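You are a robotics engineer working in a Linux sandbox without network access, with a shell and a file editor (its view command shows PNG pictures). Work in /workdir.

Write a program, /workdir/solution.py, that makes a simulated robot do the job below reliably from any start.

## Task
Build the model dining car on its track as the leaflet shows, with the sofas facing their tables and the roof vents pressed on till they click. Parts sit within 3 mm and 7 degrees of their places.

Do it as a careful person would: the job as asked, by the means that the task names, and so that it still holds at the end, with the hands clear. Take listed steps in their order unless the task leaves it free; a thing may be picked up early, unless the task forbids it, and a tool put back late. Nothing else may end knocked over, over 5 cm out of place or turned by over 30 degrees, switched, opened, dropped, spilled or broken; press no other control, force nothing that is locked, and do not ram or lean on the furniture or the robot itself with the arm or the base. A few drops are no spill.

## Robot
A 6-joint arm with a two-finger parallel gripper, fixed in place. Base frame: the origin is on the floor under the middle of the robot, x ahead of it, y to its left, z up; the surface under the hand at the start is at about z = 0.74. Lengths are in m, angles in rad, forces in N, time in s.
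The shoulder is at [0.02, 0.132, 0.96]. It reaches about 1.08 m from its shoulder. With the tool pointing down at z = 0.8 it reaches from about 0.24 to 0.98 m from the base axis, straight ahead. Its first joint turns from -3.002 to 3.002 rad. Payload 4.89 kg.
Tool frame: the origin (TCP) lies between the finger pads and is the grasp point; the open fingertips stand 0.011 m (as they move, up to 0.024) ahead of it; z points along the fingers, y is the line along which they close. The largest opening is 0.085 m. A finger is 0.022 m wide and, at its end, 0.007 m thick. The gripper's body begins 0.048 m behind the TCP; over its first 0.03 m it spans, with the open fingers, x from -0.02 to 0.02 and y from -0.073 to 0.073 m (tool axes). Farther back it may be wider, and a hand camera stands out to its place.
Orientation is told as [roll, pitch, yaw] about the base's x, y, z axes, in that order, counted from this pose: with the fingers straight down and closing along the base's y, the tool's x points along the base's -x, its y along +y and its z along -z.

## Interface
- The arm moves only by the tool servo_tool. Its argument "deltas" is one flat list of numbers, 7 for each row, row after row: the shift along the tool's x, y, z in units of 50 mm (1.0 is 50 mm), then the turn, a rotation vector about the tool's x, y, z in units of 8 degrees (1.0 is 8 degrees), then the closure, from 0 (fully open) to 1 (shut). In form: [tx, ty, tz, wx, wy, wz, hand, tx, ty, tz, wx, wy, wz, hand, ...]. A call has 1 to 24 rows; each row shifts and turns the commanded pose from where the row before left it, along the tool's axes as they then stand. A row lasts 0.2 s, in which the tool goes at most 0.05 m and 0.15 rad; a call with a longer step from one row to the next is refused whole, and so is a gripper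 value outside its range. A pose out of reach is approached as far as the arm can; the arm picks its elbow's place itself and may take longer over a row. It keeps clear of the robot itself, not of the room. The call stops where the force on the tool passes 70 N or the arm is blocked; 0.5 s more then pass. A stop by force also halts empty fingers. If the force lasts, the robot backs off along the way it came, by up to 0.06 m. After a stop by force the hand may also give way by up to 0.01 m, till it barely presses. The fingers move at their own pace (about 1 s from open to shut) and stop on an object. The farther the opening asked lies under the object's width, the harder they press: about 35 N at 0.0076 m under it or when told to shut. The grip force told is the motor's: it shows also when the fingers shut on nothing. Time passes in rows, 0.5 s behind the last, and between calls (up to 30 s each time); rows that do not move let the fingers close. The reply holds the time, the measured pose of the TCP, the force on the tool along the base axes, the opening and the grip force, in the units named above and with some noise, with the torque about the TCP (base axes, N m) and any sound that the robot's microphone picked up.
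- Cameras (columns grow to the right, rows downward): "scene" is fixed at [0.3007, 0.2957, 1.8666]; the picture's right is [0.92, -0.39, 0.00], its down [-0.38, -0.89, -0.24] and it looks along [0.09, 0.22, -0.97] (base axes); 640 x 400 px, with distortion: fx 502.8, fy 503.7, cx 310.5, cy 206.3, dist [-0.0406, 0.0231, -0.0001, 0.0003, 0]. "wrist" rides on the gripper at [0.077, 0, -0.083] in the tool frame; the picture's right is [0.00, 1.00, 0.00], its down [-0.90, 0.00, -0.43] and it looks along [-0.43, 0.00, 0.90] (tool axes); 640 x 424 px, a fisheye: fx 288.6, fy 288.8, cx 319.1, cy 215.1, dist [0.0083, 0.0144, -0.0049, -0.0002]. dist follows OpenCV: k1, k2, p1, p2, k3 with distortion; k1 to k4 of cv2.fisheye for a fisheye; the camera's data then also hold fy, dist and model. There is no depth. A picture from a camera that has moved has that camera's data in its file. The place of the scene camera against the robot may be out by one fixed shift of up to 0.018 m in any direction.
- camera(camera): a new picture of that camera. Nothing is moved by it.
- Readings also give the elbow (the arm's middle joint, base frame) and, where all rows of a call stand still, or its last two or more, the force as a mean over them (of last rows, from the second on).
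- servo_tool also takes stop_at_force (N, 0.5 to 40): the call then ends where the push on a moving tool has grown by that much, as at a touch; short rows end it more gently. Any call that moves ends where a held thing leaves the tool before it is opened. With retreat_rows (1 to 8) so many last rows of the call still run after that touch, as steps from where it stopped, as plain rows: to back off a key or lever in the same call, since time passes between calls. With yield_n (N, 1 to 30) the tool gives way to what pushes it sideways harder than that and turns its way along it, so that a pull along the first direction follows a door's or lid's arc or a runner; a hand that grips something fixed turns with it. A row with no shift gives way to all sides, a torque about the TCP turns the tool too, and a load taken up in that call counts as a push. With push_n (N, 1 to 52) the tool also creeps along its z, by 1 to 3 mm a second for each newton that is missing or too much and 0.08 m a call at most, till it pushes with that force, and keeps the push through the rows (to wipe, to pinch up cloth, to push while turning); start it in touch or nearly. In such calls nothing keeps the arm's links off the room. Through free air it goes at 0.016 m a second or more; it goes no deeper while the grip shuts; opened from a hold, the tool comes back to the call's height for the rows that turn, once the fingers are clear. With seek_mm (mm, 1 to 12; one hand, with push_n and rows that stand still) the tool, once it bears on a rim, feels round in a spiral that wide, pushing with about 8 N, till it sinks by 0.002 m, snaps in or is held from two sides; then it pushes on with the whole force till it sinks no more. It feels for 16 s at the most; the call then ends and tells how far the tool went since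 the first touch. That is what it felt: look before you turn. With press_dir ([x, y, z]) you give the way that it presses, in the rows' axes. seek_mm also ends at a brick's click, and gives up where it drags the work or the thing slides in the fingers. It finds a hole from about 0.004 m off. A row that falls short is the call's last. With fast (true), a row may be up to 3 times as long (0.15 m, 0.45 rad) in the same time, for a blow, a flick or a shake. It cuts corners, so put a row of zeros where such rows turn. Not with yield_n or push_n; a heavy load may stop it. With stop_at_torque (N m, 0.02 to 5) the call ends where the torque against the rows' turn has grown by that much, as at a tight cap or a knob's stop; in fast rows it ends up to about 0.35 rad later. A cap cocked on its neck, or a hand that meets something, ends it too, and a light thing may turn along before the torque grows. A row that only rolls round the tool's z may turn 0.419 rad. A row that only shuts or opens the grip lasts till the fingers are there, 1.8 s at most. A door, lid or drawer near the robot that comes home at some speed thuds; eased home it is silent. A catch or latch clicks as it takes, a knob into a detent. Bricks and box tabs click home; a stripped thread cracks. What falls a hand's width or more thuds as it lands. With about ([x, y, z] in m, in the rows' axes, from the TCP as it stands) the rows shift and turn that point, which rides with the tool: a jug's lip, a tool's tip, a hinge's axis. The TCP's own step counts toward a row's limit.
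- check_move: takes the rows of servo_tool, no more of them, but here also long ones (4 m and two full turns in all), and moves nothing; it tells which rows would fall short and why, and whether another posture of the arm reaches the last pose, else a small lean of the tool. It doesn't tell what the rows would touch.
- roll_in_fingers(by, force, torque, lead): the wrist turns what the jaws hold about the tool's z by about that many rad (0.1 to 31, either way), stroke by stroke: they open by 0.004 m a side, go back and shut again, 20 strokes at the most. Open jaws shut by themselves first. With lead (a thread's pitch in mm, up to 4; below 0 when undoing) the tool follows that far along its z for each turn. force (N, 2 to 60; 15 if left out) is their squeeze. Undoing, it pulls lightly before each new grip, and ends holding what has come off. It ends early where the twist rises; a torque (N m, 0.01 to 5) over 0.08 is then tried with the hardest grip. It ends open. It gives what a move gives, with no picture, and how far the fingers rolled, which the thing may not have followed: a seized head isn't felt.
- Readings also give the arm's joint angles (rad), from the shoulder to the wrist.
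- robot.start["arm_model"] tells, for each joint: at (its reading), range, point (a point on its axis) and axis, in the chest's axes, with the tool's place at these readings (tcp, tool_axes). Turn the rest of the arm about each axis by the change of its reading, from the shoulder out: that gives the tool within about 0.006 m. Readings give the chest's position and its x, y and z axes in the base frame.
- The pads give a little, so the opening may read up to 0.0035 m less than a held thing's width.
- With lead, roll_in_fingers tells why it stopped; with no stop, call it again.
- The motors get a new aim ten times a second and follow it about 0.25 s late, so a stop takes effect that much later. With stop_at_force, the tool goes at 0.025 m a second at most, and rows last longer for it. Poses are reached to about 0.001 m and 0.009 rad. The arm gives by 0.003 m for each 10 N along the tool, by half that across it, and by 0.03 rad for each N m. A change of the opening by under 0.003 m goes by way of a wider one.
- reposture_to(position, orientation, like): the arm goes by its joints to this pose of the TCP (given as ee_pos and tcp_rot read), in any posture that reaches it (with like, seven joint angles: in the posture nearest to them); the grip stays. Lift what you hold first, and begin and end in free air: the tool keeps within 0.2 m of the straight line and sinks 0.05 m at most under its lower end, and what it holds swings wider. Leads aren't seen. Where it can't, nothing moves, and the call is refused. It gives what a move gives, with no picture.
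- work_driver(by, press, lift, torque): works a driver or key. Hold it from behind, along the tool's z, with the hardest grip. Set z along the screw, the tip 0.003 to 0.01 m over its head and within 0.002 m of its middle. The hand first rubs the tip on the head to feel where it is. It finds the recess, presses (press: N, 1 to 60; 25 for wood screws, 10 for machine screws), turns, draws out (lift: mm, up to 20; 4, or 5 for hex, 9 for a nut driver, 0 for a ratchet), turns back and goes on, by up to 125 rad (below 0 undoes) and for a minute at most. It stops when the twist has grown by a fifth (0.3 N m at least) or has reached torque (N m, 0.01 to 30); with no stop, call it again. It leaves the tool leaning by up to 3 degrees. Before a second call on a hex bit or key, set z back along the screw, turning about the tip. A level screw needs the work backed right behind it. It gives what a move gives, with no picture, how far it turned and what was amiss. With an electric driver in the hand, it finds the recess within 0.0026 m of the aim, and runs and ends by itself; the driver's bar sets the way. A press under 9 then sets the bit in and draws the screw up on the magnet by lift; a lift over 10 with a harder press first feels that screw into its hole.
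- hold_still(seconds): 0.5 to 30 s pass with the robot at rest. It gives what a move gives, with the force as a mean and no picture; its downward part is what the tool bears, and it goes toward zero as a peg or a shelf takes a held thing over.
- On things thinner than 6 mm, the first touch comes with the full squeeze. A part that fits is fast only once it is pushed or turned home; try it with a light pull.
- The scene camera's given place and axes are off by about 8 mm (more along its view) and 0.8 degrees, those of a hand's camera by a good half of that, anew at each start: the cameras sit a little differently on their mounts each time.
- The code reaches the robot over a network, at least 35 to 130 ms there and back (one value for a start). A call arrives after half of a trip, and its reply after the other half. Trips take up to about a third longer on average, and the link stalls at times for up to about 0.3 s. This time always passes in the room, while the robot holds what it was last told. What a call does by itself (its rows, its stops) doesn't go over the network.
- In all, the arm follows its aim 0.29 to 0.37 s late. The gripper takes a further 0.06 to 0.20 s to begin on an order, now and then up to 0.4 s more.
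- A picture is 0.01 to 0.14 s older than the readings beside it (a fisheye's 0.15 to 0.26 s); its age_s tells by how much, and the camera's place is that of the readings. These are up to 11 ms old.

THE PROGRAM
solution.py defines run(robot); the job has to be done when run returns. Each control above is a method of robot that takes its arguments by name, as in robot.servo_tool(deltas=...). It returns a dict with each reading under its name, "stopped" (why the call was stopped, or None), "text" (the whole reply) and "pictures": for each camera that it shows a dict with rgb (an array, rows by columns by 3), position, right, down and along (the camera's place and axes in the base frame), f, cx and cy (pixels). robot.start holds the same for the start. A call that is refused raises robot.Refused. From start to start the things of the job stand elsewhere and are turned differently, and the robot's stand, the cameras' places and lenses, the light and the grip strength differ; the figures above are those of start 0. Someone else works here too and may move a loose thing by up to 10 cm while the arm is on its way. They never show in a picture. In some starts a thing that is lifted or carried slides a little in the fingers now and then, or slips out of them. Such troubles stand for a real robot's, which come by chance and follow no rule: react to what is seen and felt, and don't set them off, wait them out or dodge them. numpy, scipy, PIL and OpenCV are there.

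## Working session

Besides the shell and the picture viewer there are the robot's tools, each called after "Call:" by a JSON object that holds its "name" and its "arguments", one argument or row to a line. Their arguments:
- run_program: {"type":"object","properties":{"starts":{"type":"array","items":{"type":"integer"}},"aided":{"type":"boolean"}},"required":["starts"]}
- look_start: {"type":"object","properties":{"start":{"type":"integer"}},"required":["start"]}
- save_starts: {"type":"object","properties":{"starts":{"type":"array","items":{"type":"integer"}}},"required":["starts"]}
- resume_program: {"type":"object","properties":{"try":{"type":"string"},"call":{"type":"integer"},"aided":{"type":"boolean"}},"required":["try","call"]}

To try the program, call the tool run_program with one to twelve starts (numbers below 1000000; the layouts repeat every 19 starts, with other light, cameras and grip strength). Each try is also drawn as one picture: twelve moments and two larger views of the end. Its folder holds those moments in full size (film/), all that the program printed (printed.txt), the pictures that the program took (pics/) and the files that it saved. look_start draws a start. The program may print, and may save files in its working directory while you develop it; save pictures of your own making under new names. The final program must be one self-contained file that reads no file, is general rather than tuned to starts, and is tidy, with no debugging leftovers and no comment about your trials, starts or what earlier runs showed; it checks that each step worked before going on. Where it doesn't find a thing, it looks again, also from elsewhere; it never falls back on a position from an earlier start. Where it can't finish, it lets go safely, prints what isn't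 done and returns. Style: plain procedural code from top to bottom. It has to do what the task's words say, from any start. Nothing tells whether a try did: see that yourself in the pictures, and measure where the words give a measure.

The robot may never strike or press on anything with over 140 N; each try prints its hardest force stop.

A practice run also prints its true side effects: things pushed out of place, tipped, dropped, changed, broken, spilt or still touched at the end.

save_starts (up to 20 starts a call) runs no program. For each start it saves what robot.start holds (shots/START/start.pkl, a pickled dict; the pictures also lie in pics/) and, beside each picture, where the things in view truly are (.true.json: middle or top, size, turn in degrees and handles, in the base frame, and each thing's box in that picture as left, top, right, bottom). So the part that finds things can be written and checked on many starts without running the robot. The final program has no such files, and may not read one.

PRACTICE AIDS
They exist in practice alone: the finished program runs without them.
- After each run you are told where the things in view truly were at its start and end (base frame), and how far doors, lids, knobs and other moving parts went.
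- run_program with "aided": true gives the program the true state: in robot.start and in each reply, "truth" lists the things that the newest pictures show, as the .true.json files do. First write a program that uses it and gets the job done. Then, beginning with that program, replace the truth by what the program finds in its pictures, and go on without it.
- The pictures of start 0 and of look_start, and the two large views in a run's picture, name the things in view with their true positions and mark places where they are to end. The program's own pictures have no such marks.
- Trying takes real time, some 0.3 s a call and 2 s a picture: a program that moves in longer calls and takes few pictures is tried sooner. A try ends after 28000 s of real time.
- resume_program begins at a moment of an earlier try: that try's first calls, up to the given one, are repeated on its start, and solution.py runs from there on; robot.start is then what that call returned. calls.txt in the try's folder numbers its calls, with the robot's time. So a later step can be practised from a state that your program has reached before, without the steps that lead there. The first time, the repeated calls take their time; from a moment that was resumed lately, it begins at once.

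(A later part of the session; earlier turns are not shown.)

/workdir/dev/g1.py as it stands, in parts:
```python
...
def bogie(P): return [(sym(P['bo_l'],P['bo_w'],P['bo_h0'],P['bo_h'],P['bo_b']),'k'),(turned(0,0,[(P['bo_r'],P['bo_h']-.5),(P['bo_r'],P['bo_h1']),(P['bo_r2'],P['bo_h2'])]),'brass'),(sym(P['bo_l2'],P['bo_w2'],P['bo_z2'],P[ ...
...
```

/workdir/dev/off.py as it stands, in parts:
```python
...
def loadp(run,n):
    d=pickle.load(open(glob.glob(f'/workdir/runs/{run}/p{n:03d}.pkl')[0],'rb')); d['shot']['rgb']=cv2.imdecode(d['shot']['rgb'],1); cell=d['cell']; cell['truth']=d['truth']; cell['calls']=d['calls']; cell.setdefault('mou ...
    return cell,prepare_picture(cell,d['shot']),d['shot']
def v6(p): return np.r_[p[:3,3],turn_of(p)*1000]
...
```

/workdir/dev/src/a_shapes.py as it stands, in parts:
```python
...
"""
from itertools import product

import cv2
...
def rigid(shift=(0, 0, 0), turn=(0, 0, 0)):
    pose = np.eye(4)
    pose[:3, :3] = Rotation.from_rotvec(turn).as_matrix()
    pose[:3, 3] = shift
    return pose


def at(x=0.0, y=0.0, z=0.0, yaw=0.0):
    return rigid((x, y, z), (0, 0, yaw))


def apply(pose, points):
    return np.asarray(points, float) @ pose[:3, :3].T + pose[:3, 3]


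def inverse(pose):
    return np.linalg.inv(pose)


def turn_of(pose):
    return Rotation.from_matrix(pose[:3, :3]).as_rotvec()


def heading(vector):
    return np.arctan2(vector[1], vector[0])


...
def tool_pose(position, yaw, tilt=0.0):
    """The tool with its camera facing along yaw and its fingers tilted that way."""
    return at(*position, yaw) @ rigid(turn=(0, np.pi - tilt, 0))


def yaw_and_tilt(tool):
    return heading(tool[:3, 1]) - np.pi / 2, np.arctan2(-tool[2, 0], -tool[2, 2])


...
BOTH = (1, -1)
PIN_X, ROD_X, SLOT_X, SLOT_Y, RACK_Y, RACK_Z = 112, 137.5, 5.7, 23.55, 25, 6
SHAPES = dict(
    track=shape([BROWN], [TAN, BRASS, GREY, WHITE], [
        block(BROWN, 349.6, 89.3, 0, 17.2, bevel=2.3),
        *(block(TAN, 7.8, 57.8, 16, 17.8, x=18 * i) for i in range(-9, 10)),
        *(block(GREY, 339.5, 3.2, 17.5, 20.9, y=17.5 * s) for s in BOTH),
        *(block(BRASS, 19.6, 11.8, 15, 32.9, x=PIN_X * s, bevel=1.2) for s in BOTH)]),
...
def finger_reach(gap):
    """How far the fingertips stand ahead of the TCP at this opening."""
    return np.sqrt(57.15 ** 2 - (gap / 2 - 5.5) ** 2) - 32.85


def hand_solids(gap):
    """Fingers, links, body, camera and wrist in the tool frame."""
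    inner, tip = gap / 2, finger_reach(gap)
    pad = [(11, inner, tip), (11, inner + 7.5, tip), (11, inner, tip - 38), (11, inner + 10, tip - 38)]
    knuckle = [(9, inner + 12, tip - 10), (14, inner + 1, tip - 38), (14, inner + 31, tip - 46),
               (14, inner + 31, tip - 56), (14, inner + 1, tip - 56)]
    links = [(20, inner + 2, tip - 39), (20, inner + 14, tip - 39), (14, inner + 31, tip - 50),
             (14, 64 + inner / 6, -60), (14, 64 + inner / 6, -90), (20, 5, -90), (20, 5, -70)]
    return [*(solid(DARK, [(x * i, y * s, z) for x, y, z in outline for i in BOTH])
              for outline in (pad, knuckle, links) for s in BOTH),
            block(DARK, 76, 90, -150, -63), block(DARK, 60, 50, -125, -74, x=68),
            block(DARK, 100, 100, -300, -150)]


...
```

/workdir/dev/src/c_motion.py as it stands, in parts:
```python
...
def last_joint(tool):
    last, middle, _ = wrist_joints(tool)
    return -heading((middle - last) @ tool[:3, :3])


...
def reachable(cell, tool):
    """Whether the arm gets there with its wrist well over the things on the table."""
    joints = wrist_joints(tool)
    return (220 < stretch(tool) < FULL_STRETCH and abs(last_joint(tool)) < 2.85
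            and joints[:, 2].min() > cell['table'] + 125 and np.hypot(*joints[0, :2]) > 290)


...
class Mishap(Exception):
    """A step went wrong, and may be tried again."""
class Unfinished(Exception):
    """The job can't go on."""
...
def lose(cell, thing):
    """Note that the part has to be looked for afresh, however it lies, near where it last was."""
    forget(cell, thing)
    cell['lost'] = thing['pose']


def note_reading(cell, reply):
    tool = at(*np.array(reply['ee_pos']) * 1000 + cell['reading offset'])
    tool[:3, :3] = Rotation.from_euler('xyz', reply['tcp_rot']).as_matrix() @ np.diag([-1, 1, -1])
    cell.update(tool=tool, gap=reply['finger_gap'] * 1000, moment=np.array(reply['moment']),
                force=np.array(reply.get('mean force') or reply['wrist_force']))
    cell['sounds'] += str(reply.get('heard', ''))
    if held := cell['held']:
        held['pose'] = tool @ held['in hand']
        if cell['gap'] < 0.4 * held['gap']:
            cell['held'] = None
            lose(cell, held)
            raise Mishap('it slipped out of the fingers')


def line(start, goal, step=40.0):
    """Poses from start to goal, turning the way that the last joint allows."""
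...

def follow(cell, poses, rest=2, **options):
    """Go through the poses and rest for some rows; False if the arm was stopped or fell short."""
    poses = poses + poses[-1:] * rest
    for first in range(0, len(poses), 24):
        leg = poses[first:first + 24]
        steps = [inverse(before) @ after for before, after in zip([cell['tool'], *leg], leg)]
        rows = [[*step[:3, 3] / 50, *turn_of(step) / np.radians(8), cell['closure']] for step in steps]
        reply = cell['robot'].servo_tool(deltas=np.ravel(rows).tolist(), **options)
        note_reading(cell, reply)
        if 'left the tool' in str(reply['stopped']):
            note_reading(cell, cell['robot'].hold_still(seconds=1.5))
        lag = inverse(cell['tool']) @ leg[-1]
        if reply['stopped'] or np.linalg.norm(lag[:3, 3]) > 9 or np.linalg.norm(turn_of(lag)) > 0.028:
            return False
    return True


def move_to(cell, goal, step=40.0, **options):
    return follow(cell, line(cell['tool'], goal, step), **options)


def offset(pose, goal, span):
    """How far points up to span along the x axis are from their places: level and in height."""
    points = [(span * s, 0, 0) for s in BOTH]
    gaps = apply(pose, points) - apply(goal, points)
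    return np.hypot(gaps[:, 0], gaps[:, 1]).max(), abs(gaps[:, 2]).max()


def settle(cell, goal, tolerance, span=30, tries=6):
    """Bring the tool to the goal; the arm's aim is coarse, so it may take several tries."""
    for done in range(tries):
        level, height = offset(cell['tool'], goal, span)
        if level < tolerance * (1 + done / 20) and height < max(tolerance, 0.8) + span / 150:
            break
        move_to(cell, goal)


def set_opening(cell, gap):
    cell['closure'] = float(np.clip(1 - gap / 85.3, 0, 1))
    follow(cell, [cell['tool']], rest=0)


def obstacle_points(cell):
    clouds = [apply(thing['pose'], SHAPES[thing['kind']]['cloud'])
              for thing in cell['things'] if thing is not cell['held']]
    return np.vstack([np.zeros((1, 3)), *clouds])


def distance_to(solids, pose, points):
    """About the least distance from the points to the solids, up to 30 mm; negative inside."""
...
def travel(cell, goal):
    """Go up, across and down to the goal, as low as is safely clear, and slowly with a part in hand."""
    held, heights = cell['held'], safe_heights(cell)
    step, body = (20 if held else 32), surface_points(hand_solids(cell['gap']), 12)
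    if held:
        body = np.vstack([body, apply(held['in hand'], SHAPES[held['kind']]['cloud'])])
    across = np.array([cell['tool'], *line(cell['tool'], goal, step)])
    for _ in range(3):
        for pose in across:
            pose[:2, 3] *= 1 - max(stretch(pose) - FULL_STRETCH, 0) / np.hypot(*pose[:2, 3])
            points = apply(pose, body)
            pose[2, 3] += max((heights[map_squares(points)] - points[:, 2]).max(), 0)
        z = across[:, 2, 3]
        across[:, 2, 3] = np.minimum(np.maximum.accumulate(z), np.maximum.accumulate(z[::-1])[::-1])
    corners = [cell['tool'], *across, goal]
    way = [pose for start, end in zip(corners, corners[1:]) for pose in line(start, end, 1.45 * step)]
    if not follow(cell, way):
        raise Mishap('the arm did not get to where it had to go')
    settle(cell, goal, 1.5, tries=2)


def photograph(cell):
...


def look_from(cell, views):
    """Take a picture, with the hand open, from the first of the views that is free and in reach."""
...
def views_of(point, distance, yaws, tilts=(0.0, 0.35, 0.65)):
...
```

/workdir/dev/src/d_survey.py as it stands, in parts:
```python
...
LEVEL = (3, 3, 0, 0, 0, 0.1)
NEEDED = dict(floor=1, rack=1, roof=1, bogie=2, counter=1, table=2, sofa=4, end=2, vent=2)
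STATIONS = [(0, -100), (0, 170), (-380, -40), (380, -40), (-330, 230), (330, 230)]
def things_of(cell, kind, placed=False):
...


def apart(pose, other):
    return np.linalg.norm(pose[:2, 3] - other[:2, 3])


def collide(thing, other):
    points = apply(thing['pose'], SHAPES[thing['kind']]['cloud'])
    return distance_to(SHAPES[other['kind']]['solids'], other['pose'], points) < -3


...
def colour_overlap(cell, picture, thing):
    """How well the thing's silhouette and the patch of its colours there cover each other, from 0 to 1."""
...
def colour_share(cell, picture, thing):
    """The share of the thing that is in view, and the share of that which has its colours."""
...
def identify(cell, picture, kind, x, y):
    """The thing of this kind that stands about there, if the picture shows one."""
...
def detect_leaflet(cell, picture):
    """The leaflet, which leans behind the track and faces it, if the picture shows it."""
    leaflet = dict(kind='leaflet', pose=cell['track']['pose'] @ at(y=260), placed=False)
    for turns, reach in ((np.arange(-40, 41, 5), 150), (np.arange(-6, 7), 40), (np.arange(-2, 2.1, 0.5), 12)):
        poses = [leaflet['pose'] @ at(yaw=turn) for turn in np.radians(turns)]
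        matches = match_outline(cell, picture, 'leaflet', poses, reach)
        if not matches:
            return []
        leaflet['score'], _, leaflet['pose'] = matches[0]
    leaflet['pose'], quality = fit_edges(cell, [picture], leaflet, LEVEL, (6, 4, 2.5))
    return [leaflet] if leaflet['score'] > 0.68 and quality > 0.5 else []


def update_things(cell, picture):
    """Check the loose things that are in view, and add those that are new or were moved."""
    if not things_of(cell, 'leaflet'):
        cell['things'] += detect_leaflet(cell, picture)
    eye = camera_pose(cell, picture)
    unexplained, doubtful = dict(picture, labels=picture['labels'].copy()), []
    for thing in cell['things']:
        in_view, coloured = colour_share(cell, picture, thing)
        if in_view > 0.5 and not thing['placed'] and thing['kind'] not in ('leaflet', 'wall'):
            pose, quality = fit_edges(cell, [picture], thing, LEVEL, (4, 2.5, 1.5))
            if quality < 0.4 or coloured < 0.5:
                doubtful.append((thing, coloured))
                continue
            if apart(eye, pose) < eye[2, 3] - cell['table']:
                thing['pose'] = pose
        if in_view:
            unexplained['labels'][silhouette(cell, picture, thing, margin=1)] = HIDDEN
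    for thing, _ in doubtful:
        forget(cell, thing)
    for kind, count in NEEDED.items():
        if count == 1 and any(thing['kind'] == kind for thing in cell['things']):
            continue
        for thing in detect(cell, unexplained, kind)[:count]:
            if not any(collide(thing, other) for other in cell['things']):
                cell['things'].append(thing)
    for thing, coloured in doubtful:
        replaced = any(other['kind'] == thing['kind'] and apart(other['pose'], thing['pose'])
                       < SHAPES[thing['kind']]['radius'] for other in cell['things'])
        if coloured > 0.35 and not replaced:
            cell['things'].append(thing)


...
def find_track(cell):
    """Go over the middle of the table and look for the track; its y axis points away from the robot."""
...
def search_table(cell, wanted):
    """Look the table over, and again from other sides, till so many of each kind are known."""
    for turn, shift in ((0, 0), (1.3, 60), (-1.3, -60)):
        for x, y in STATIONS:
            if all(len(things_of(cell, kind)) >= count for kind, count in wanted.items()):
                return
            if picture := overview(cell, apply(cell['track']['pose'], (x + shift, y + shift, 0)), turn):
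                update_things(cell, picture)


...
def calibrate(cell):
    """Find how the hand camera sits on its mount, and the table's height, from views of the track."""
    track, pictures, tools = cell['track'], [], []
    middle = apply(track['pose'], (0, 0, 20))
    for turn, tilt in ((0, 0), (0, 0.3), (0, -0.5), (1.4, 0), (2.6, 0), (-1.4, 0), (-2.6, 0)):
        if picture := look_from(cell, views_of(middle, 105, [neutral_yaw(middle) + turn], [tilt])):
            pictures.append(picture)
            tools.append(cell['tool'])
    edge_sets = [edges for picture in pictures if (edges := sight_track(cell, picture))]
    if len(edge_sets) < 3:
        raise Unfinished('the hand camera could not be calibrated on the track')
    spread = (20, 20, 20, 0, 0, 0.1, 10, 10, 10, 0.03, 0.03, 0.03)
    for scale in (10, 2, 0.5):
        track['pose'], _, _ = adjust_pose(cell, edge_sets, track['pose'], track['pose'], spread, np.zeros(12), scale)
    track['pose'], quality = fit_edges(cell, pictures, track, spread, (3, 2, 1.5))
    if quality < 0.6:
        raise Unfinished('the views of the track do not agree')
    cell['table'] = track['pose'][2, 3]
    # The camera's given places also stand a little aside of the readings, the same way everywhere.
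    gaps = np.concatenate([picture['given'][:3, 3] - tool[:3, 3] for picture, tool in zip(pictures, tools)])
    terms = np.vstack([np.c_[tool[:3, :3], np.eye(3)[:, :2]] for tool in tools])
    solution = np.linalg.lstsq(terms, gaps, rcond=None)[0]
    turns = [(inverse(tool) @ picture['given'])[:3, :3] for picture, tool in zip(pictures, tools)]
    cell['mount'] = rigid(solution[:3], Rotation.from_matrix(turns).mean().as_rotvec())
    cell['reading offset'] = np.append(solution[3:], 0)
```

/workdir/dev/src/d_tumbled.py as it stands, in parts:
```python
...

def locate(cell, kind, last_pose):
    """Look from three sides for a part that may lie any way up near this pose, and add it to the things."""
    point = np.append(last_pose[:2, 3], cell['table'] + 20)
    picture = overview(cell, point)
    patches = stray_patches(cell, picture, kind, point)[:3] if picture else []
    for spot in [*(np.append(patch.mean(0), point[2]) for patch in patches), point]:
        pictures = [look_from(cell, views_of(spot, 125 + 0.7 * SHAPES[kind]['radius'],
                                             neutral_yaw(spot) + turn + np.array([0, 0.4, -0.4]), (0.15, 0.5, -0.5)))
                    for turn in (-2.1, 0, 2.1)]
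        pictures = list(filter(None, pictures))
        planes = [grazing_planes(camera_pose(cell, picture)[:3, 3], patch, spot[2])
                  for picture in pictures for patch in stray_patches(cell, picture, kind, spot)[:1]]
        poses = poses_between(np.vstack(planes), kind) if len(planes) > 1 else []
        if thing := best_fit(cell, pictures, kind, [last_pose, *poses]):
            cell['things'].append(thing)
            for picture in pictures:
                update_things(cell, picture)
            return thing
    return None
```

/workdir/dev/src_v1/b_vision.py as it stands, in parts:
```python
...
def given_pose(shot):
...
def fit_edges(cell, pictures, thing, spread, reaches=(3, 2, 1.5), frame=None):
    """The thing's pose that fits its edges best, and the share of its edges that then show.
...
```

```bash
cd /workdir/dev; python - <<'E'
p='/workdir/dev/src/c_motion.py'; s=open(p).read()
a=s.index("def follow("); b=s.index("def obstacle_points(")
s=s[:a]+'''def follow(cell, poses, rest=2, **options):
    """Go through the poses and rest for some rows; False if the arm was stopped or fell short.

    The joints move in coarse steps, so the tool ends up to a millimetre beside its aim.
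    That much is mostly let be: chasing it would only make the tool jump about.
    """
    poses = poses + poses[-1:] * rest
    for first in range(0, len(poses), 24):
        leg = poses[first:first + 24]
        steps = [inverse(before) @ after for before, after in zip([cell['aim'], *leg], leg)]
        rows = [[*step[:3, 3] / 50, *turn_of(step) / np.radians(8), cell['closure']] for step in steps]
        reply = cell['robot'].servo_tool(deltas=np.ravel(rows).tolist(), **options)
        note_reading(cell, reply)
        if 'left the tool' in str(reply['stopped']):
            note_reading(cell, cell['robot'].hold_still(seconds=1.5))
        lag = inverse(cell['tool']) @ leg[-1]
        if reply['stopped'] or np.linalg.norm(lag[:3, 3]) > 9 or np.linalg.norm(turn_of(lag)) > 0.028:
            return False
        cell['aim'] = cell['tool'] @ rigid(0.75 * lag[:3, 3].clip(-0.8, 0.8), 0.75 * turn_of(lag).clip(-0.005, 0.005))
    return True


def move_to(cell, goal, step=40.0, **options):
    return follow(cell, line(cell['aim'], goal, step), **options)


def move_up(cell, height, step=10.0, **options):
    return move_to(cell, at(z=height) @ cell['aim'], step, **options)


def offset(pose, goal, span):
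    """How far points up to span along the x axis are from their places: level and in height."""
    points = [(span * s, 0, 0) for s in BOTH]
    gaps = apply(pose, points) - apply(goal, points)
    return np.hypot(gaps[:, 0], gaps[:, 1]).max(), abs(gaps[:, 2]).max()


def settle(cell, goal, tolerance, span=30, tries=4):
    """Correct the tool's pose till it is at the goal."""
    for _ in range(tries):
        level, height = offset(cell['tool'], goal, span)
        if level < tolerance and height < tolerance + span / 150:
            break
        move_to(cell, goal, step=5)


def set_opening(cell, gap):
    cell['closure'] = float(np.clip(1 - gap / 85.3, 0, 1))
    follow(cell, [cell['aim']], rest=0)


'''+s[b:]
s=s.replace("cell.update(tool=tool, gap=","cell.update(tool=tool, aim=tool, gap=")
s=s.replace("across = np.array([cell['tool'], *line(cell['tool'], goal, step)])","across = np.array([cell['aim'], *line(cell['aim'], goal, step)])").replace("corners = [cell['tool'], *across, goal]","corners = [cell['aim'], *across, goal]")
open(p,'w').write(s)

p='/workdir/dev/src/d_survey.py'; s=open(p).read()
s=s.replace('''def collide(thing, other):''','''def stands_loose(cell, thing):
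    return not thing['placed'] and thing['pose'][2, 2] > 0.9999 and abs(thing['pose'][2, 3] - cell['table']) < 0.5


def collide(thing, other):''')
s=s.replace("if in_view > 0.5 and not thing['placed'] and thing['kind'] not in ('leaflet', 'wall'):","if in_view > 0.5 and stands_loose(cell, thing):")
s=s.replace("pose=cell['track']['pose'] @ at(y=260), placed=False)","pose=cell['track']['pose'] @ at(y=260), placed=True)")
s=s.replace("if not things_of(cell, 'leaflet'):","if not things_of(cell, 'leaflet', True):")
s=s.replace("if all(len(things_of(cell, kind)) >= count for kind, count in wanted.items()):","if things_of(cell, 'leaflet', True) and all(len(things_of(cell, kind)) >= wanted[kind] for kind in wanted):")
s=s.replace("cell['reading offset'] = np.append(solution[3:], 0)","cell['reading offset'] = cell['reading offset'] + np.append(solution[3:], 0)")
open(p,'w').write(s)

p='/workdir/dev/src/d_tumbled.py'; s=open(p).read()
s=s.replace('''            cell['things'].append(thing)
''','''            pose = thing['pose']
            if pose[2, 2] > 0.997 and abs(pose[2, 3] - cell['table']) < 2.5:
                thing['pose'] = at(*pose[:2, 3], cell['table'], heading(pose[:3, 0]))
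            elif kind == 'vent':
                thing['pose'] = pose @ at(yaw=heading(pose[2]))
            cell['things'].append(thing)
''')
s=s.replace('''                update_things(cell, picture)
            return thing
''','''                update_things(cell, picture)
            return nearest_of(cell, kind, pose)
''')
s=s.replace('''def locate(''','''def nearest_of(cell, kind, pose, within=20):
    near = [thing for thing in things_of(cell, kind) if apart(thing['pose'], pose) < within]
    return min(near, key=lambda thing: apart(thing['pose'], pose), default=None)


def locate(''')
open(p,'w').write(s)
E
cat > src/e_grasp.py <<'E'
# ---------------------------------------------------------------- choosing a grip

# The ways to pinch a part: along which of its axes, the width there and the middle of that width.
PINCHES = dict(bogie=[(1, 46, 0), (0, 66, 0)], floor=[(1, 58, 0), (0, 6, ROD_X), (0, 6, -ROD_X)],
               counter=[(1, 36, 0), (0, 22, 0), (2, 38.5, 19.2)], table=[(1, 36, 0), (0, 24, 0), (2, 21.3, 10.6)],
               sofa=[(1, 36, 0), (0, 18, 0), (2, 29, 14.4)], end=[(1, 58, 0), (0, 29, -2), (2, 50, 25)],
               wall=[(1, 4, 0)], roof=[(1, 58, 0)], vent=[(1, 17, 0)])
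# To be fitted into the car, a part is pinched across from above: the heights over its foot
# that the fingertips may then have, and how far off its middle they may be.
TIP_HEIGHTS = dict(bogie=(9, 14), floor=(2,), counter=(6, 14), table=(7, 14), sofa=(3, 8), end=(30, 38),
                   wall=(31,), roof=(2,), vent=(2.5,))
SHIFTS = dict(floor=(0, 20, -20, 40, -40), roof=(0, 20, -20, 40, -40), wall=(0,), vent=(0,))


def twins_of(kind, pose):
    """The poses in which the part looks just the same."""
    turns = dict(sofa=1, end=1, vent=12).get(kind, 2)
    return [pose @ at(yaw=2 * np.pi * k / turns) for k in range(turns)]


def fitting_grips(cell, thing, seat):
    """The grips in which the part can go straight into its seat.

    A grip holds the part's pose, the tool's pose on the part, the width pinched, and its cost.
    """
    kind, track, width = thing['kind'], cell['track']['pose'], PINCHES[thing['kind']][0][1]
    outward = apply(inverse(track), seat[:3, 3])[0] * track[:3, 0]
    grips = []
    for pose, side, (i, height), (j, shift) in product(
            twins_of(kind, thing['pose']), (0, np.pi), enumerate(TIP_HEIGHTS[kind]),
            enumerate(SHIFTS.get(kind, (0, 5, -5)))):
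        tool = tool_pose((shift, 0, height + finger_reach(width)), side)
        if pose[2, 2] > 0.88 and reachable(cell, seat @ tool):
            camera_inside = (seat @ tool)[:3, 0] @ outward < -20
            grips.append(dict(pose=pose, tool=tool, width=width, rest=np.eye(4), fitting=True,
                              cost=2 * i + 3 * j + 3 * camera_inside))
    return grips


def resting_pose(kind, pose, axis):
    """How to lay down a part that is pinched along this axis: upright if it can be, else on a side."""
    up = pose[2, :3] * (np.arange(3) != axis)
    side = abs(up[:2]).argmax() if axis == 2 else 1 - axis
    turn = np.zeros(3)
    if axis == 2 or up[2] < -0.35:
        turn = np.cross(np.copysign(np.eye(3)[side], up[side]), (0, 0, np.pi / 2))
    corners = apply(rigid(turn=turn), SHAPES[kind]['corners'])
    return rigid(-np.append((corners.min(0) + corners.max(0))[:2] / 2, corners[:, 2].min()), turn)


def shifting_grips(thing):
    """The grips, with slanted fingers too, in which the part can be laid down elsewhere and set upright."""
    kind, grips = thing['kind'], []
    cloud = SHAPES[kind]['cloud']
    upright_vent = kind == 'vent' and abs(thing['pose'][2, 2]) > 0.99
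    for pose, (axis, width, middle) in product(twins_of(kind, thing['pose'])[:6 if upright_vent else 1], PINCHES[kind]):
        if abs(pose[2, axis]) > 0.45:
            continue
        rest, across = resting_pose(kind, pose, axis), np.eye(3)[axis]
        up = pose[2, :3] * (1 - across) / np.linalg.norm(pose[2, :3] * (1 - across))
        level = np.eye(4)
        level[:3, :3] = np.c_[np.cross(across, up), across, up]
        points = apply(inverse(level), cloud)
        level = level @ at(points[:, 0].mean(), middle, points[:, 2].min())
        for side, tilt in product((0, np.pi), np.arange(-1.05, 0.6, 0.2625)):
            slant = tool_pose((0, 0, 0), side, tilt)
            if not -1.1 < yaw_and_tilt(rest @ level @ slant)[1] < 0.6:
                continue
            for height, shift in product((2, 6, 12, 20, 30, 55), (0, 4, -4, 9, -9, 20, -20, 40, -40)):
                tips = level @ at(x=shift, z=height + 11 * abs(np.sin(tilt))) @ slant
                x, y, z = apply(inverse(tips), cloud).T
                pressed = (abs(x) < 11) & (z < 0) & (z > -36) & (abs(abs(y) - width / 2) < 1.5)
                tool = tips @ at(z=-finger_reach(width))
                depth = min(-z[pressed & (y * s > 0)].min(initial=0) for s in BOTH)
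                if depth > 3 and lowest_of(hand_solids(width)[:2], rest @ tool) > 1.5:
                    lever = np.linalg.norm(apply(pose, cloud[pressed].mean(0))[:2] - apply(pose, cloud.mean(0))[:2])
                    cost = 4 * abs(tilt) + max(14 - depth, 0) / 1.5 + np.sqrt(lever) + 40 / pressed.sum() + 8 * (axis == 2)
                    grips.append(dict(pose=pose, tool=tool, width=width, rest=rest, fitting=False, cost=cost))
    return grips


def lowest_of(solids, pose):
    return apply(pose, np.vstack([part['corners'] for part in solids]))[:, 2].min()


def room_for(cell, tool, gap, points):
    """How far the hand stays from the points as it comes in to this pose; 0 if it can't come there."""
    hand, back = hand_solids(gap), tool @ at(z=-45)
    if lowest_of(hand, tool) < cell['table'] + 1.5 or not all(
            reachable(cell, pose) for pose in (tool, back, at(z=60) @ tool)):
        return 0.0
    return min(distance_to(hand, pose, points) for pose in (tool, tool @ at(z=-22), back, at(z=25) @ back))


def best_grip(cell, grips):
    """The best of the grips that is in reach and has room, with the opening to come in with."""
    points, best = obstacle_points(cell), None
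    for grip in grips:
        grip['cost'] += abs(last_joint(grip['pose'] @ grip['tool']))
    for grip, spare in product(sorted(grips, key=lambda grip: grip['cost']), (11, 7)):
        if best and grip['cost'] > best['cost']:
            break
        room = room_for(cell, grip['pose'] @ grip['tool'], grip['width'] + spare, points)
        cost = grip['cost'] + 2 * max(5 - room, 0)
        if room > 1.5 and (not best or cost < best['cost']):
            best = dict(grip, cost=cost, opening=grip['width'] + spare)
    return best


# ---------------------------------------------------------------- taking a part and laying it down

def look_at(cell, thing):
    """Look closely at a loose thing; returns it as it now stands, or None if it isn't about there."""
    pose, kind = thing['pose'], thing['kind']
    picture = look_from(cell, views_of(pose[:3, 3], 100 + 0.7 * SHAPES[kind]['radius'],
                                       heading(pose[:3, 3]) + np.array([0, 0.7, -0.7, 1.4, -1.4])))
    if picture is None:
        return None
    if stands_loose(cell, thing):
        thing.update(identify(cell, picture, kind, *pose[:2, 3]) or {})
    else:
        thing['pose'] = fit_edges(cell, [picture], thing, LEVEL, (2, 1.5))[0]
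    update_things(cell, picture)
    return nearest_of(cell, kind, pose)


def find_part(cell, kind, seat):
    """A loose part of this kind, measured from near by; one that has just been lost comes first."""
    last_pose, cell['lost'] = cell['lost'], None
    if last_pose is not None and (thing := locate(cell, kind, last_pose)):
        return thing
    search_table(cell, {kind: 1} if kind in NEEDED else {})
    if thing := nearest_of(cell, kind, seat, np.inf):
        if found := look_at(cell, thing):
            return found
        raise Mishap('it is not where it was')
    for x, y in STATIONS:
        if thing := locate(cell, kind, cell['track']['pose'] @ at(x, y)):
            return thing
    raise Unfinished(f'no {kind} was found')


def pick_up(cell, thing, grip):
    """Go over the part, measure it once more, and take it with this grip."""
    thing['pose'] = grip['pose']
    cloud = apply(inverse(grip['tool']), SHAPES[thing['kind']]['cloud'])
    back = at(z=cloud[np.hypot(cloud[:, 0], cloud[:, 1]) < 45, 2].min() - 8 - finger_reach(grip['width']))
    set_opening(cell, grip['opening'])
    travel(cell, thing['pose'] @ grip['tool'] @ back)
    picture = photograph(cell)
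    spread = (0.1, 2, 0, 0, 0, 0.02) if thing['kind'] == 'wall' else LEVEL
    pose, quality = fit_edges(cell, [picture], thing, spread, (6, 3, 1.5), thing['pose'] if thing['kind'] == 'wall' else None)
    if quality > (0.5 if grip['fitting'] else 0.35) and colour_share(cell, picture, thing)[1] > 0.45:
        thing['pose'], tool = pose, pose @ grip['tool']
        move_to(cell, tool @ back)
        if move_to(cell, tool, step=4, stop_at_force=5):
            settle(cell, tool, 0.9)
            set_opening(cell, 0)
            if (0.9 if grip['fitting'] else 0.3) * grip['width'] - 1 < cell['gap'] < grip['width'] + 3:
                # Shutting squares the part between the pads; what is left of the miss stays.
                miss = inverse(cell['tool']) @ tool
                thing['in hand'] = rigid(miss[:3, 3] * (1, 0, 1), turn_of(miss) * (0, 1, 0)) @ inverse(grip['tool'])
                thing.update(grip=grip, gap=cell['gap'])
                cell['held'] = thing
                return
            set_opening(cell, grip['opening'])
        move_to(cell, cell['aim'] @ back, step=10)
    lose(cell, thing)
    raise Mishap('it could not be taken')


def let_go(cell):
    """Open the fingers a little and draw them back clear of the part."""
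    held, cell['held'] = cell['held'], None
    set_opening(cell, held['grip']['width'] + 9)
    move_to(cell, cell['aim'] @ at(z=-55), step=10)


def free_place(cell):
    """A pose in which the held part can be laid on the table near by, well in reach and with room all round."""
    held, points = cell['held'], obstacle_points(cell)
    rest, edges, tree = held['grip']['rest'], cell['table edges'], cKDTree(points[:, :2])
    cloud = SHAPES[held['kind']]['cloud']
    spots = apply(cell['track']['pose'], np.mgrid[-500:500:20, -200:300:20, :1].reshape(3, -1).T)
    options = []
    for yaw in heading(cell['track']['pose'][:3, 0]) + np.arange(12) * np.pi / 6:
        outlines = spots[:, None, :2] + apply(at(yaw=yaw) @ rest, cloud[::len(cloud) // 40 + 1])[:, :2]
        on_table = (outlines @ edges[:, :2].T + edges[:, 2] < 0).all((1, 2))
        room = tree.query(outlines, distance_upper_bound=60)[0].min(1).clip(0, 60)
        costs = np.linalg.norm(spots - held['pose'][:3, 3], axis=1) - 8 * room + 3 * (np.hypot(*spots[:, :2].T) - 800).clip(0)
        for i in np.flatnonzero(on_table & (room > 8)):
            pose = at(*spots[i], yaw) @ rest
            options.append((costs[i] + 20 * np.linalg.norm(turn_of(inverse(pose) @ held['pose'])), pose))
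    for _, pose in sorted(options, key=lambda option: option[0]):
        if room_for(cell, pose @ inverse(held['in hand']), held['grip']['width'] + 9, points) > 8:
            return pose
    raise Mishap('there is no room to lay it down')


def set_down(cell):
    """Lay the held part on a free place of the table; a wall goes back to where it stood in the rack."""
    held = cell['held']
    place = held['grip']['pose'] if held['kind'] == 'wall' else free_place(cell)
    travel(cell, at(z=20) @ place @ inverse(held['in hand']))
    move_up(cell, -24, step=1.5, stop_at_force=3)
    let_go(cell)
    lose(cell, held)


E
cat > src/f_build.py <<'E'
# ---------------------------------------------------------------- setting a part in its place

# The leaflet's steps: each part with its place on the track (x, y, height over the table, yaw).
STEPS = [
    ('bogie', (PIN_X, 0, 21, 0)), ('bogie', (-PIN_X, 0, 21, 0)),
    ('floor', (0, 0, 43, 0)),
    ('counter', (0, 0, 53, 0)), ('table', (72, 0, 53, 0)), ('table', (-72, 0, 53, 0)),
    ('sofa', (46, 0, 53, 0)), ('sofa', (98, 0, 53, np.pi)),
    ('sofa', (-46, 0, 53, np.pi)), ('sofa', (-98, 0, 53, 0)),
    ('end', (ROD_X, 0, 53, np.pi)), ('end', (-ROD_X, 0, 53, 0)),
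    ('wall', (0, SLOT_Y, 53, 0)), ('wall', (0, -SLOT_Y, 53, 0)),
    ('roof', (0, 0, 103, 0)),
    ('vent', (ROD_X, 0, 118, 0)), ('vent', (-ROD_X, 0, 118, 0))]

# The height over its seat at which a part first meets its guides, and how far out these are.
GUIDES = dict(bogie=(8, 15), floor=(8.5, 112), counter=(5.2, 15), table=(5.2, 15), sofa=(5.2, 15),
              end=(73.2, 15), wall=(50, 131), roof=(23.2, 137), vent=(8.2, 0))


def between(right, left, z):
    return at(*(right[:2] + left[:2]) / 2, z, heading(right - left))


def seat_of(cell, kind, place):
    """Where the part goes, reckoned from the parts that carry it as they were last seen."""
    x, y, z, yaw = place
    if kind == 'bogie':
        return cell['track']['pose'] @ at(*place)
    if kind == 'floor':
        return between(*(bogie['pose'][:3, 3] for bogie in things_of(cell, 'bogie', True)), cell['table'] + z)
    if kind == 'wall':
        right, left = (end['pose'] for end in things_of(cell, 'end', True))
        return between(apply(right, (SLOT_X, -y, 0)), apply(left, (SLOT_X, y, 0)), cell['table'] + z)
    return things_of(cell, 'floor', True)[0]['pose'] @ at(x, y, z - 43, yaw)


def in_seat(thing, seat):
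    span = GUIDES[thing['kind']][1]
    return thing['pose'][2, 2] > 0.996 and any(
        max(offset(pose, seat, span)) < 2.3 for pose in twins_of(thing['kind'], thing['pose']))


def measure_car(cell, picture):
    """Measure anew the parts of the car that carry others: they shift a little within their play."""
    for kind in ('bogie', 'floor', 'end'):
        for thing in things_of(cell, kind, True):
            if apart(thing['pose'], picture['tool']) < SHAPES[kind]['radius'] + 95:
                pose, quality = fit_edges(cell, [picture], thing, (0.5, 0.5, 0, 0, 0, 0.5 / SHAPES[kind]['radius']))
                if quality > 0.6:
                    thing['pose'] = pose


def measure_ends(cell):
    """Look down on each end of the car, to see where the slots for the walls are."""
    for end in things_of(cell, 'end', True):
        if picture := look_from(cell, [end['pose'] @ tool_pose((0, 0, 115), yaw) for yaw in (np.pi, 0)]):
            measure_car(cell, picture)


def measure_in_hand(cell, picture):
    """See how the held part sits in the fingers; it may have slid down on the way."""
    held, tool = cell['held'], picture['tool']
    fits = []
    for slide in (0,) if held['kind'] == 'wall' else (0, 2, 4, 6, 9, 12):
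        held['pose'] = tool @ at(z=slide) @ held['in hand']
        spread = (0.3, 0.2, 1, 0.001, 0.01, 0.002) if slide else (0.3, 0.2, 0.05, 0.001, 0.002, 0.002)
        held['pose'], quality = fit_edges(cell, [picture], held, spread, (3, 2, 1.5), tool)
        fits.append((quality + 3 * colour_overlap(cell, picture, held) + 0.12 * (slide == 0), quality, held['pose']))
    _, quality, held['pose'] = max(fits, key=lambda fit: fit[0])
    if quality < 0.3:
        raise Mishap('it sits askew in the fingers')
    held['in hand'] = inverse(tool) @ held['pose']


def level_wall(cell, seat, top):
    """Bear the held wall on both ends, just inside their slots: that levels it and tells how low it hangs."""
    held = cell['held']
    inward = (things_of(cell, 'floor', True)[0]['pose'][:2, 3] - seat[:2, 3]) / 4
    move_to(cell, at(*inward, top + 10) @ seat @ inverse(held['in hand']), step=5)
    if move_up(cell, -18, step=1, stop_at_force=2.5):
        raise Mishap('it did not come to bear on the ends')
    held['in hand'] = inverse(cell['tool']) @ at(z=seat[2, 3] + top - held['pose'][2, 3]) @ held['pose']
    move_up(cell, 4)


def lower(cell, seat, entry):
    """Let the held part down by feel; returns how high over its seat it came to bear."""
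    held, stops = cell['held'], 0
    follow(cell, [cell['aim']], rest=4)
    free, free_moment = cell['force'], cell['moment']
    height = held['pose'][2, 3] - seat[2, 3]
    while height > -4:
        entering = height > entry - 4.5
        drop, step = (height + 5, 0.8) if height < 13 else (4, 1) if entering else (min(height - 9, 20), 3)
        stops += not move_up(cell, -drop, step, rest=5, stop_at_force=3)
        height, push = held['pose'][2, 3] - seat[2, 3], cell['force'] - free
        # A wall that catches at one end would only pivot in the fingers, under very little force.
        twist = abs((cell['moment'] - free_moment) @ seat[:3, 1])
        caught = held['kind'] == 'wall' and entering and 0.13 * push[2] + twist > 0.12
        if caught or stops > 2 or stops and (height < 0.8 or height > entry - 1.5):
            break
        if np.linalg.norm(push[:2]) > 1:
            move_to(cell, at(*0.2 * push[:2]) @ cell['aim'])
    return height


def clicked(cell):
    return 'snap' in cell['sounds'] or 'click' in cell['sounds']


def press_home(cell):
    """Press the held vent down on its rod till it clicks."""
    for force in (6, 12, 18):
        if not clicked(cell):
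            follow(cell, [cell['aim']], rest=9, push_n=force)
            cell['aim'] = cell['tool']
    return clicked(cell)


def insert(cell, kind, place):
    """Carry the held part to its place and set it in, trying a little aside where it catches."""
    held, (entry, span) = cell['held'], GUIDES[kind]
    travel(cell, at(z=entry + 12) @ seat_of(cell, kind, place) @ inverse(held['in hand']))
    for x, y in ((0, 0), (0, 0), (0.8, 0), (-0.8, 0), (0, 0.7), (0, -0.7), (1.5, 0), (-1.5, 0)):
        picture = photograph(cell)
        measure_in_hand(cell, picture)
        measure_car(cell, picture)
        seat = seat_of(cell, kind, place) @ at(x, y)
        if kind == 'wall':
            level_wall(cell, seat, entry)
        hover = at(z=entry + (2 if kind == 'wall' else 4)) @ seat @ inverse(held['in hand'])
        move_to(cell, hover, step=5)
        settle(cell, hover, 0.75 + span / 300, span)
        cell['sounds'] = ''
        height = lower(cell, seat, entry)
        if press_home(cell) if kind == 'vent' and height < entry - 2 else height < 3.3:
            return
        move_up(cell, entry + 13 - (held['pose'][2, 3] - seat[2, 3]), step=5)
    raise Mishap('it would not go in')


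def sits_well(cell, thing, place):
    """Check in a picture that the part that has just been let go sits in its place."""
    picture = photograph(cell)
    measure_car(cell, picture)
    thing['pose'] = seat = seat_of(cell, thing['kind'], place)
    thing['pose'], quality = fit_edges(cell, [picture], thing, LEVEL)
    return quality > 0.55 and colour_share(cell, picture, thing)[1] > 0.5 and in_seat(thing, seat)


def try_part(cell, kind, place):
    """One try at a step; returns the part once it is seen in its seat, or None if it was only laid down better."""
    if cell['held']:
        set_down(cell)
    if kind == 'wall':
        measure_ends(cell)
    seat = seat_of(cell, kind, place)
    thing = find_part(cell, kind, seat)
    if in_seat(thing, seat):
        return thing
    grip = best_grip(cell, fitting_grips(cell, thing, seat)) or best_grip(cell, shifting_grips(thing))
    if not grip:
        lose(cell, thing)
        raise Mishap('there is no way to grip it')
    pick_up(cell, thing, grip)
    if not grip['fitting']:
        set_down(cell)
        return None
    insert(cell, kind, place)
    let_go(cell)
    if kind == 'vent' or sits_well(cell, thing, place):
        return thing
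    lose(cell, thing)
    raise Mishap('it does not seem to sit right')


def install(cell, kind, place):
    for _ in range(10):
        try:
            if thing := try_part(cell, kind, place):
                thing.update(pose=seat_of(cell, kind, place), placed=True)
                return
        except (Mishap, cell['robot'].Refused) as trouble:
            print(f'The {kind}: {trouble}.')
    raise Unfinished(f'the {kind} could not be put in its place')


E
rm src/e_build.py
cat > src/y_main.py <<'E'
# ---------------------------------------------------------------- the job

def prepare(cell):
    """Find the track, calibrate the camera on it, and find the parts."""
    cell['track'] = find_track(cell)
    calibrate(cell)
    cell['things'] = [cell['track']]
    search_table(cell, NEEDED)
    cell['table edges'] = ConvexHull(obstacle_points(cell)[1:, :2]).equations
    for rack in things_of(cell, 'rack'):
        rack = look_at(cell, rack) or rack
        cell['things'] += [dict(rack, kind='wall', pose=rack['pose'] @ at(0, RACK_Y * side, RACK_Z)) for side in BOTH]
        rack.update(kind='empty_rack', placed=True)


def clear_away(cell):
    """Lay down what the hand still holds, and lift the hand clear."""
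    for _ in range(2):
        try:
            if cell['held']:
                set_down(cell)
            move_up(cell, max(cell['table'] + 260 - cell['tool'][2, 3], 0), step=25)
            return
        except (Mishap, cell['robot'].Refused) as trouble:
            print(f'While clearing away: {trouble}.')


def run(robot):
    cell = {'robot': robot, 'things': [], 'held': None, 'lost': None, 'closure': 0.0, 'sounds': '', 'table': 740.0,
            'table tone': np.array([-0.2, -0.35, 4.4]), 'camera fix': np.eye(4), 'reading offset': np.zeros(3)}
    note_reading(cell, robot.start)
    cell['mount'] = inverse(cell['tool']) @ given_pose(robot.start['pictures']['wrist'])
    done = 0
    try:
        prepare(cell)
        for kind, place in STEPS:
            install(cell, kind, place)
            done += 1
        print('The dining car is built.')
    except (Unfinished, Mishap, robot.Refused) as trouble:
        print(f'Not finished: {trouble}. Not in place:', ', '.join(kind for kind, _ in STEPS[done:]))
    clear_away(cell)
E
python - <<'E'
p='/workdir/dev/src/a_shapes.py'; s=open(p).read()
s=s.replace("from itertools import product\n","from functools import lru_cache\nfrom itertools import product\n").replace("def hand_solids(gap):","@lru_cache\ndef hand_solids(gap):")
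open(p,'w').write(s)
E
cat > /tmp/w7.py <<'E'
exec(open('/workdir/dev/off.py').read())
import re
cases=[]
for run in sorted(glob.glob('/workdir/runs/016_*')):
    run=run.split('/')[-1]
    for l in open(f'/workdir/runs/{run}/log.txt'):
        m=re.search(r'in hand p(\d+).*TRUE d \[([^\]]*)\]',l)
        if m: cases.append((run,int(m[1]),[float(x) for x in m[2].split()]))
res=[]
for run,n,t in cases:
    cell,pic,shot=loadp(run,n); h=cell['held']; tool=pic['tool']
    if h['kind'] in('wall',) or abs(t[2])>20 or t[2]<-1.8: continue
    F=[]
    for slide in (0,2,4,6,9,12):
        h['pose'] = tool @ at(z=slide) @ h['in hand']
        spread = (0.3, 0.2, 1, 0.001, 0.01, 0.002) if slide else (0.3, 0.2, 0.05, 0.001, 0.002, 0.002)
        h['pose'], q = fit_edges(cell, [pic], h, spread, (3, 2, 1.5), tool)
        F.append((q,colour_overlap(cell,pic,h),slide==0,v6(inverse(tool)@h['pose']@inverse(h['in hand']))[2]))
    res.append((run,n,h['kind'],t[2]-(2.7 if h['kind']=='bogie' else 0),np.array(F)))
pickle.dump(res,open('/tmp/inhand.pkl','wb'))
for lam in (0,1,2,3,5):
  for b in (0.08,0.15,0.25):
    bad=[]
    for run,n,k,tz,F in res:
        i=(F[:,0]+lam*F[:,1]+b*F[:,2]).argmax()
        if abs(F[i,3]-tz)>1.6: bad.append((run[9:],n,k,round(tz,1),round(float(F[i,3]),1)))
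    print(lam,b,bad)
print(sorted((round(float(F[:,0].max()),2),k) for _,_,k,_,F in res)[:6])
E
python /tmp/w7.py
```

```text
0 0.08 [('10', 48, 'sofa', 0.2, 3.0), ('11', 43, 'table', 0.8, 2.5), ('13', 35, 'table', 0.3, 2.2), ('13', 50, 'sofa', 3.8, 6.1), ('3', 50, 'sofa', 0.8, 2.9), ('6', 44, 'table', 0.6, 2.4), ('9', 48, 'sofa', 0.0, 4.1)]
0 0.15 [('10', 48, 'sofa', 0.2, 3.0), ('13', 50, 'sofa', 3.8, 6.1), ('3', 50, 'sofa', 0.8, 2.9)]
0 0.25 [('13', 50, 'sofa', 3.8, 6.1), ('3', 50, 'sofa', 0.8, 2.9)]
1 0.08 [('3', 50, 'sofa', 0.8, 2.9)]
1 0.15 [('3', 50, 'sofa', 0.8, 2.9)]
1 0.25 [('3', 50, 'sofa', 0.8, 2.9)]
2 0.08 [('3', 50, 'sofa', 0.8, 2.9)]
2 0.15 [('3', 50, 'sofa', 0.8, 2.9)]
2 0.25 []
3 0.08 [('3', 50, 'sofa', 0.8, 2.9)]
3 0.15 []
3 0.25 []
5 0.08 []
5 0.15 []
5 0.25 []
[(0.49, 'sofa'), (0.5, 'table'), (0.51, 'sofa'), (0.52, 'sofa'), (0.54, 'end'), (0.54, 'table')]
```

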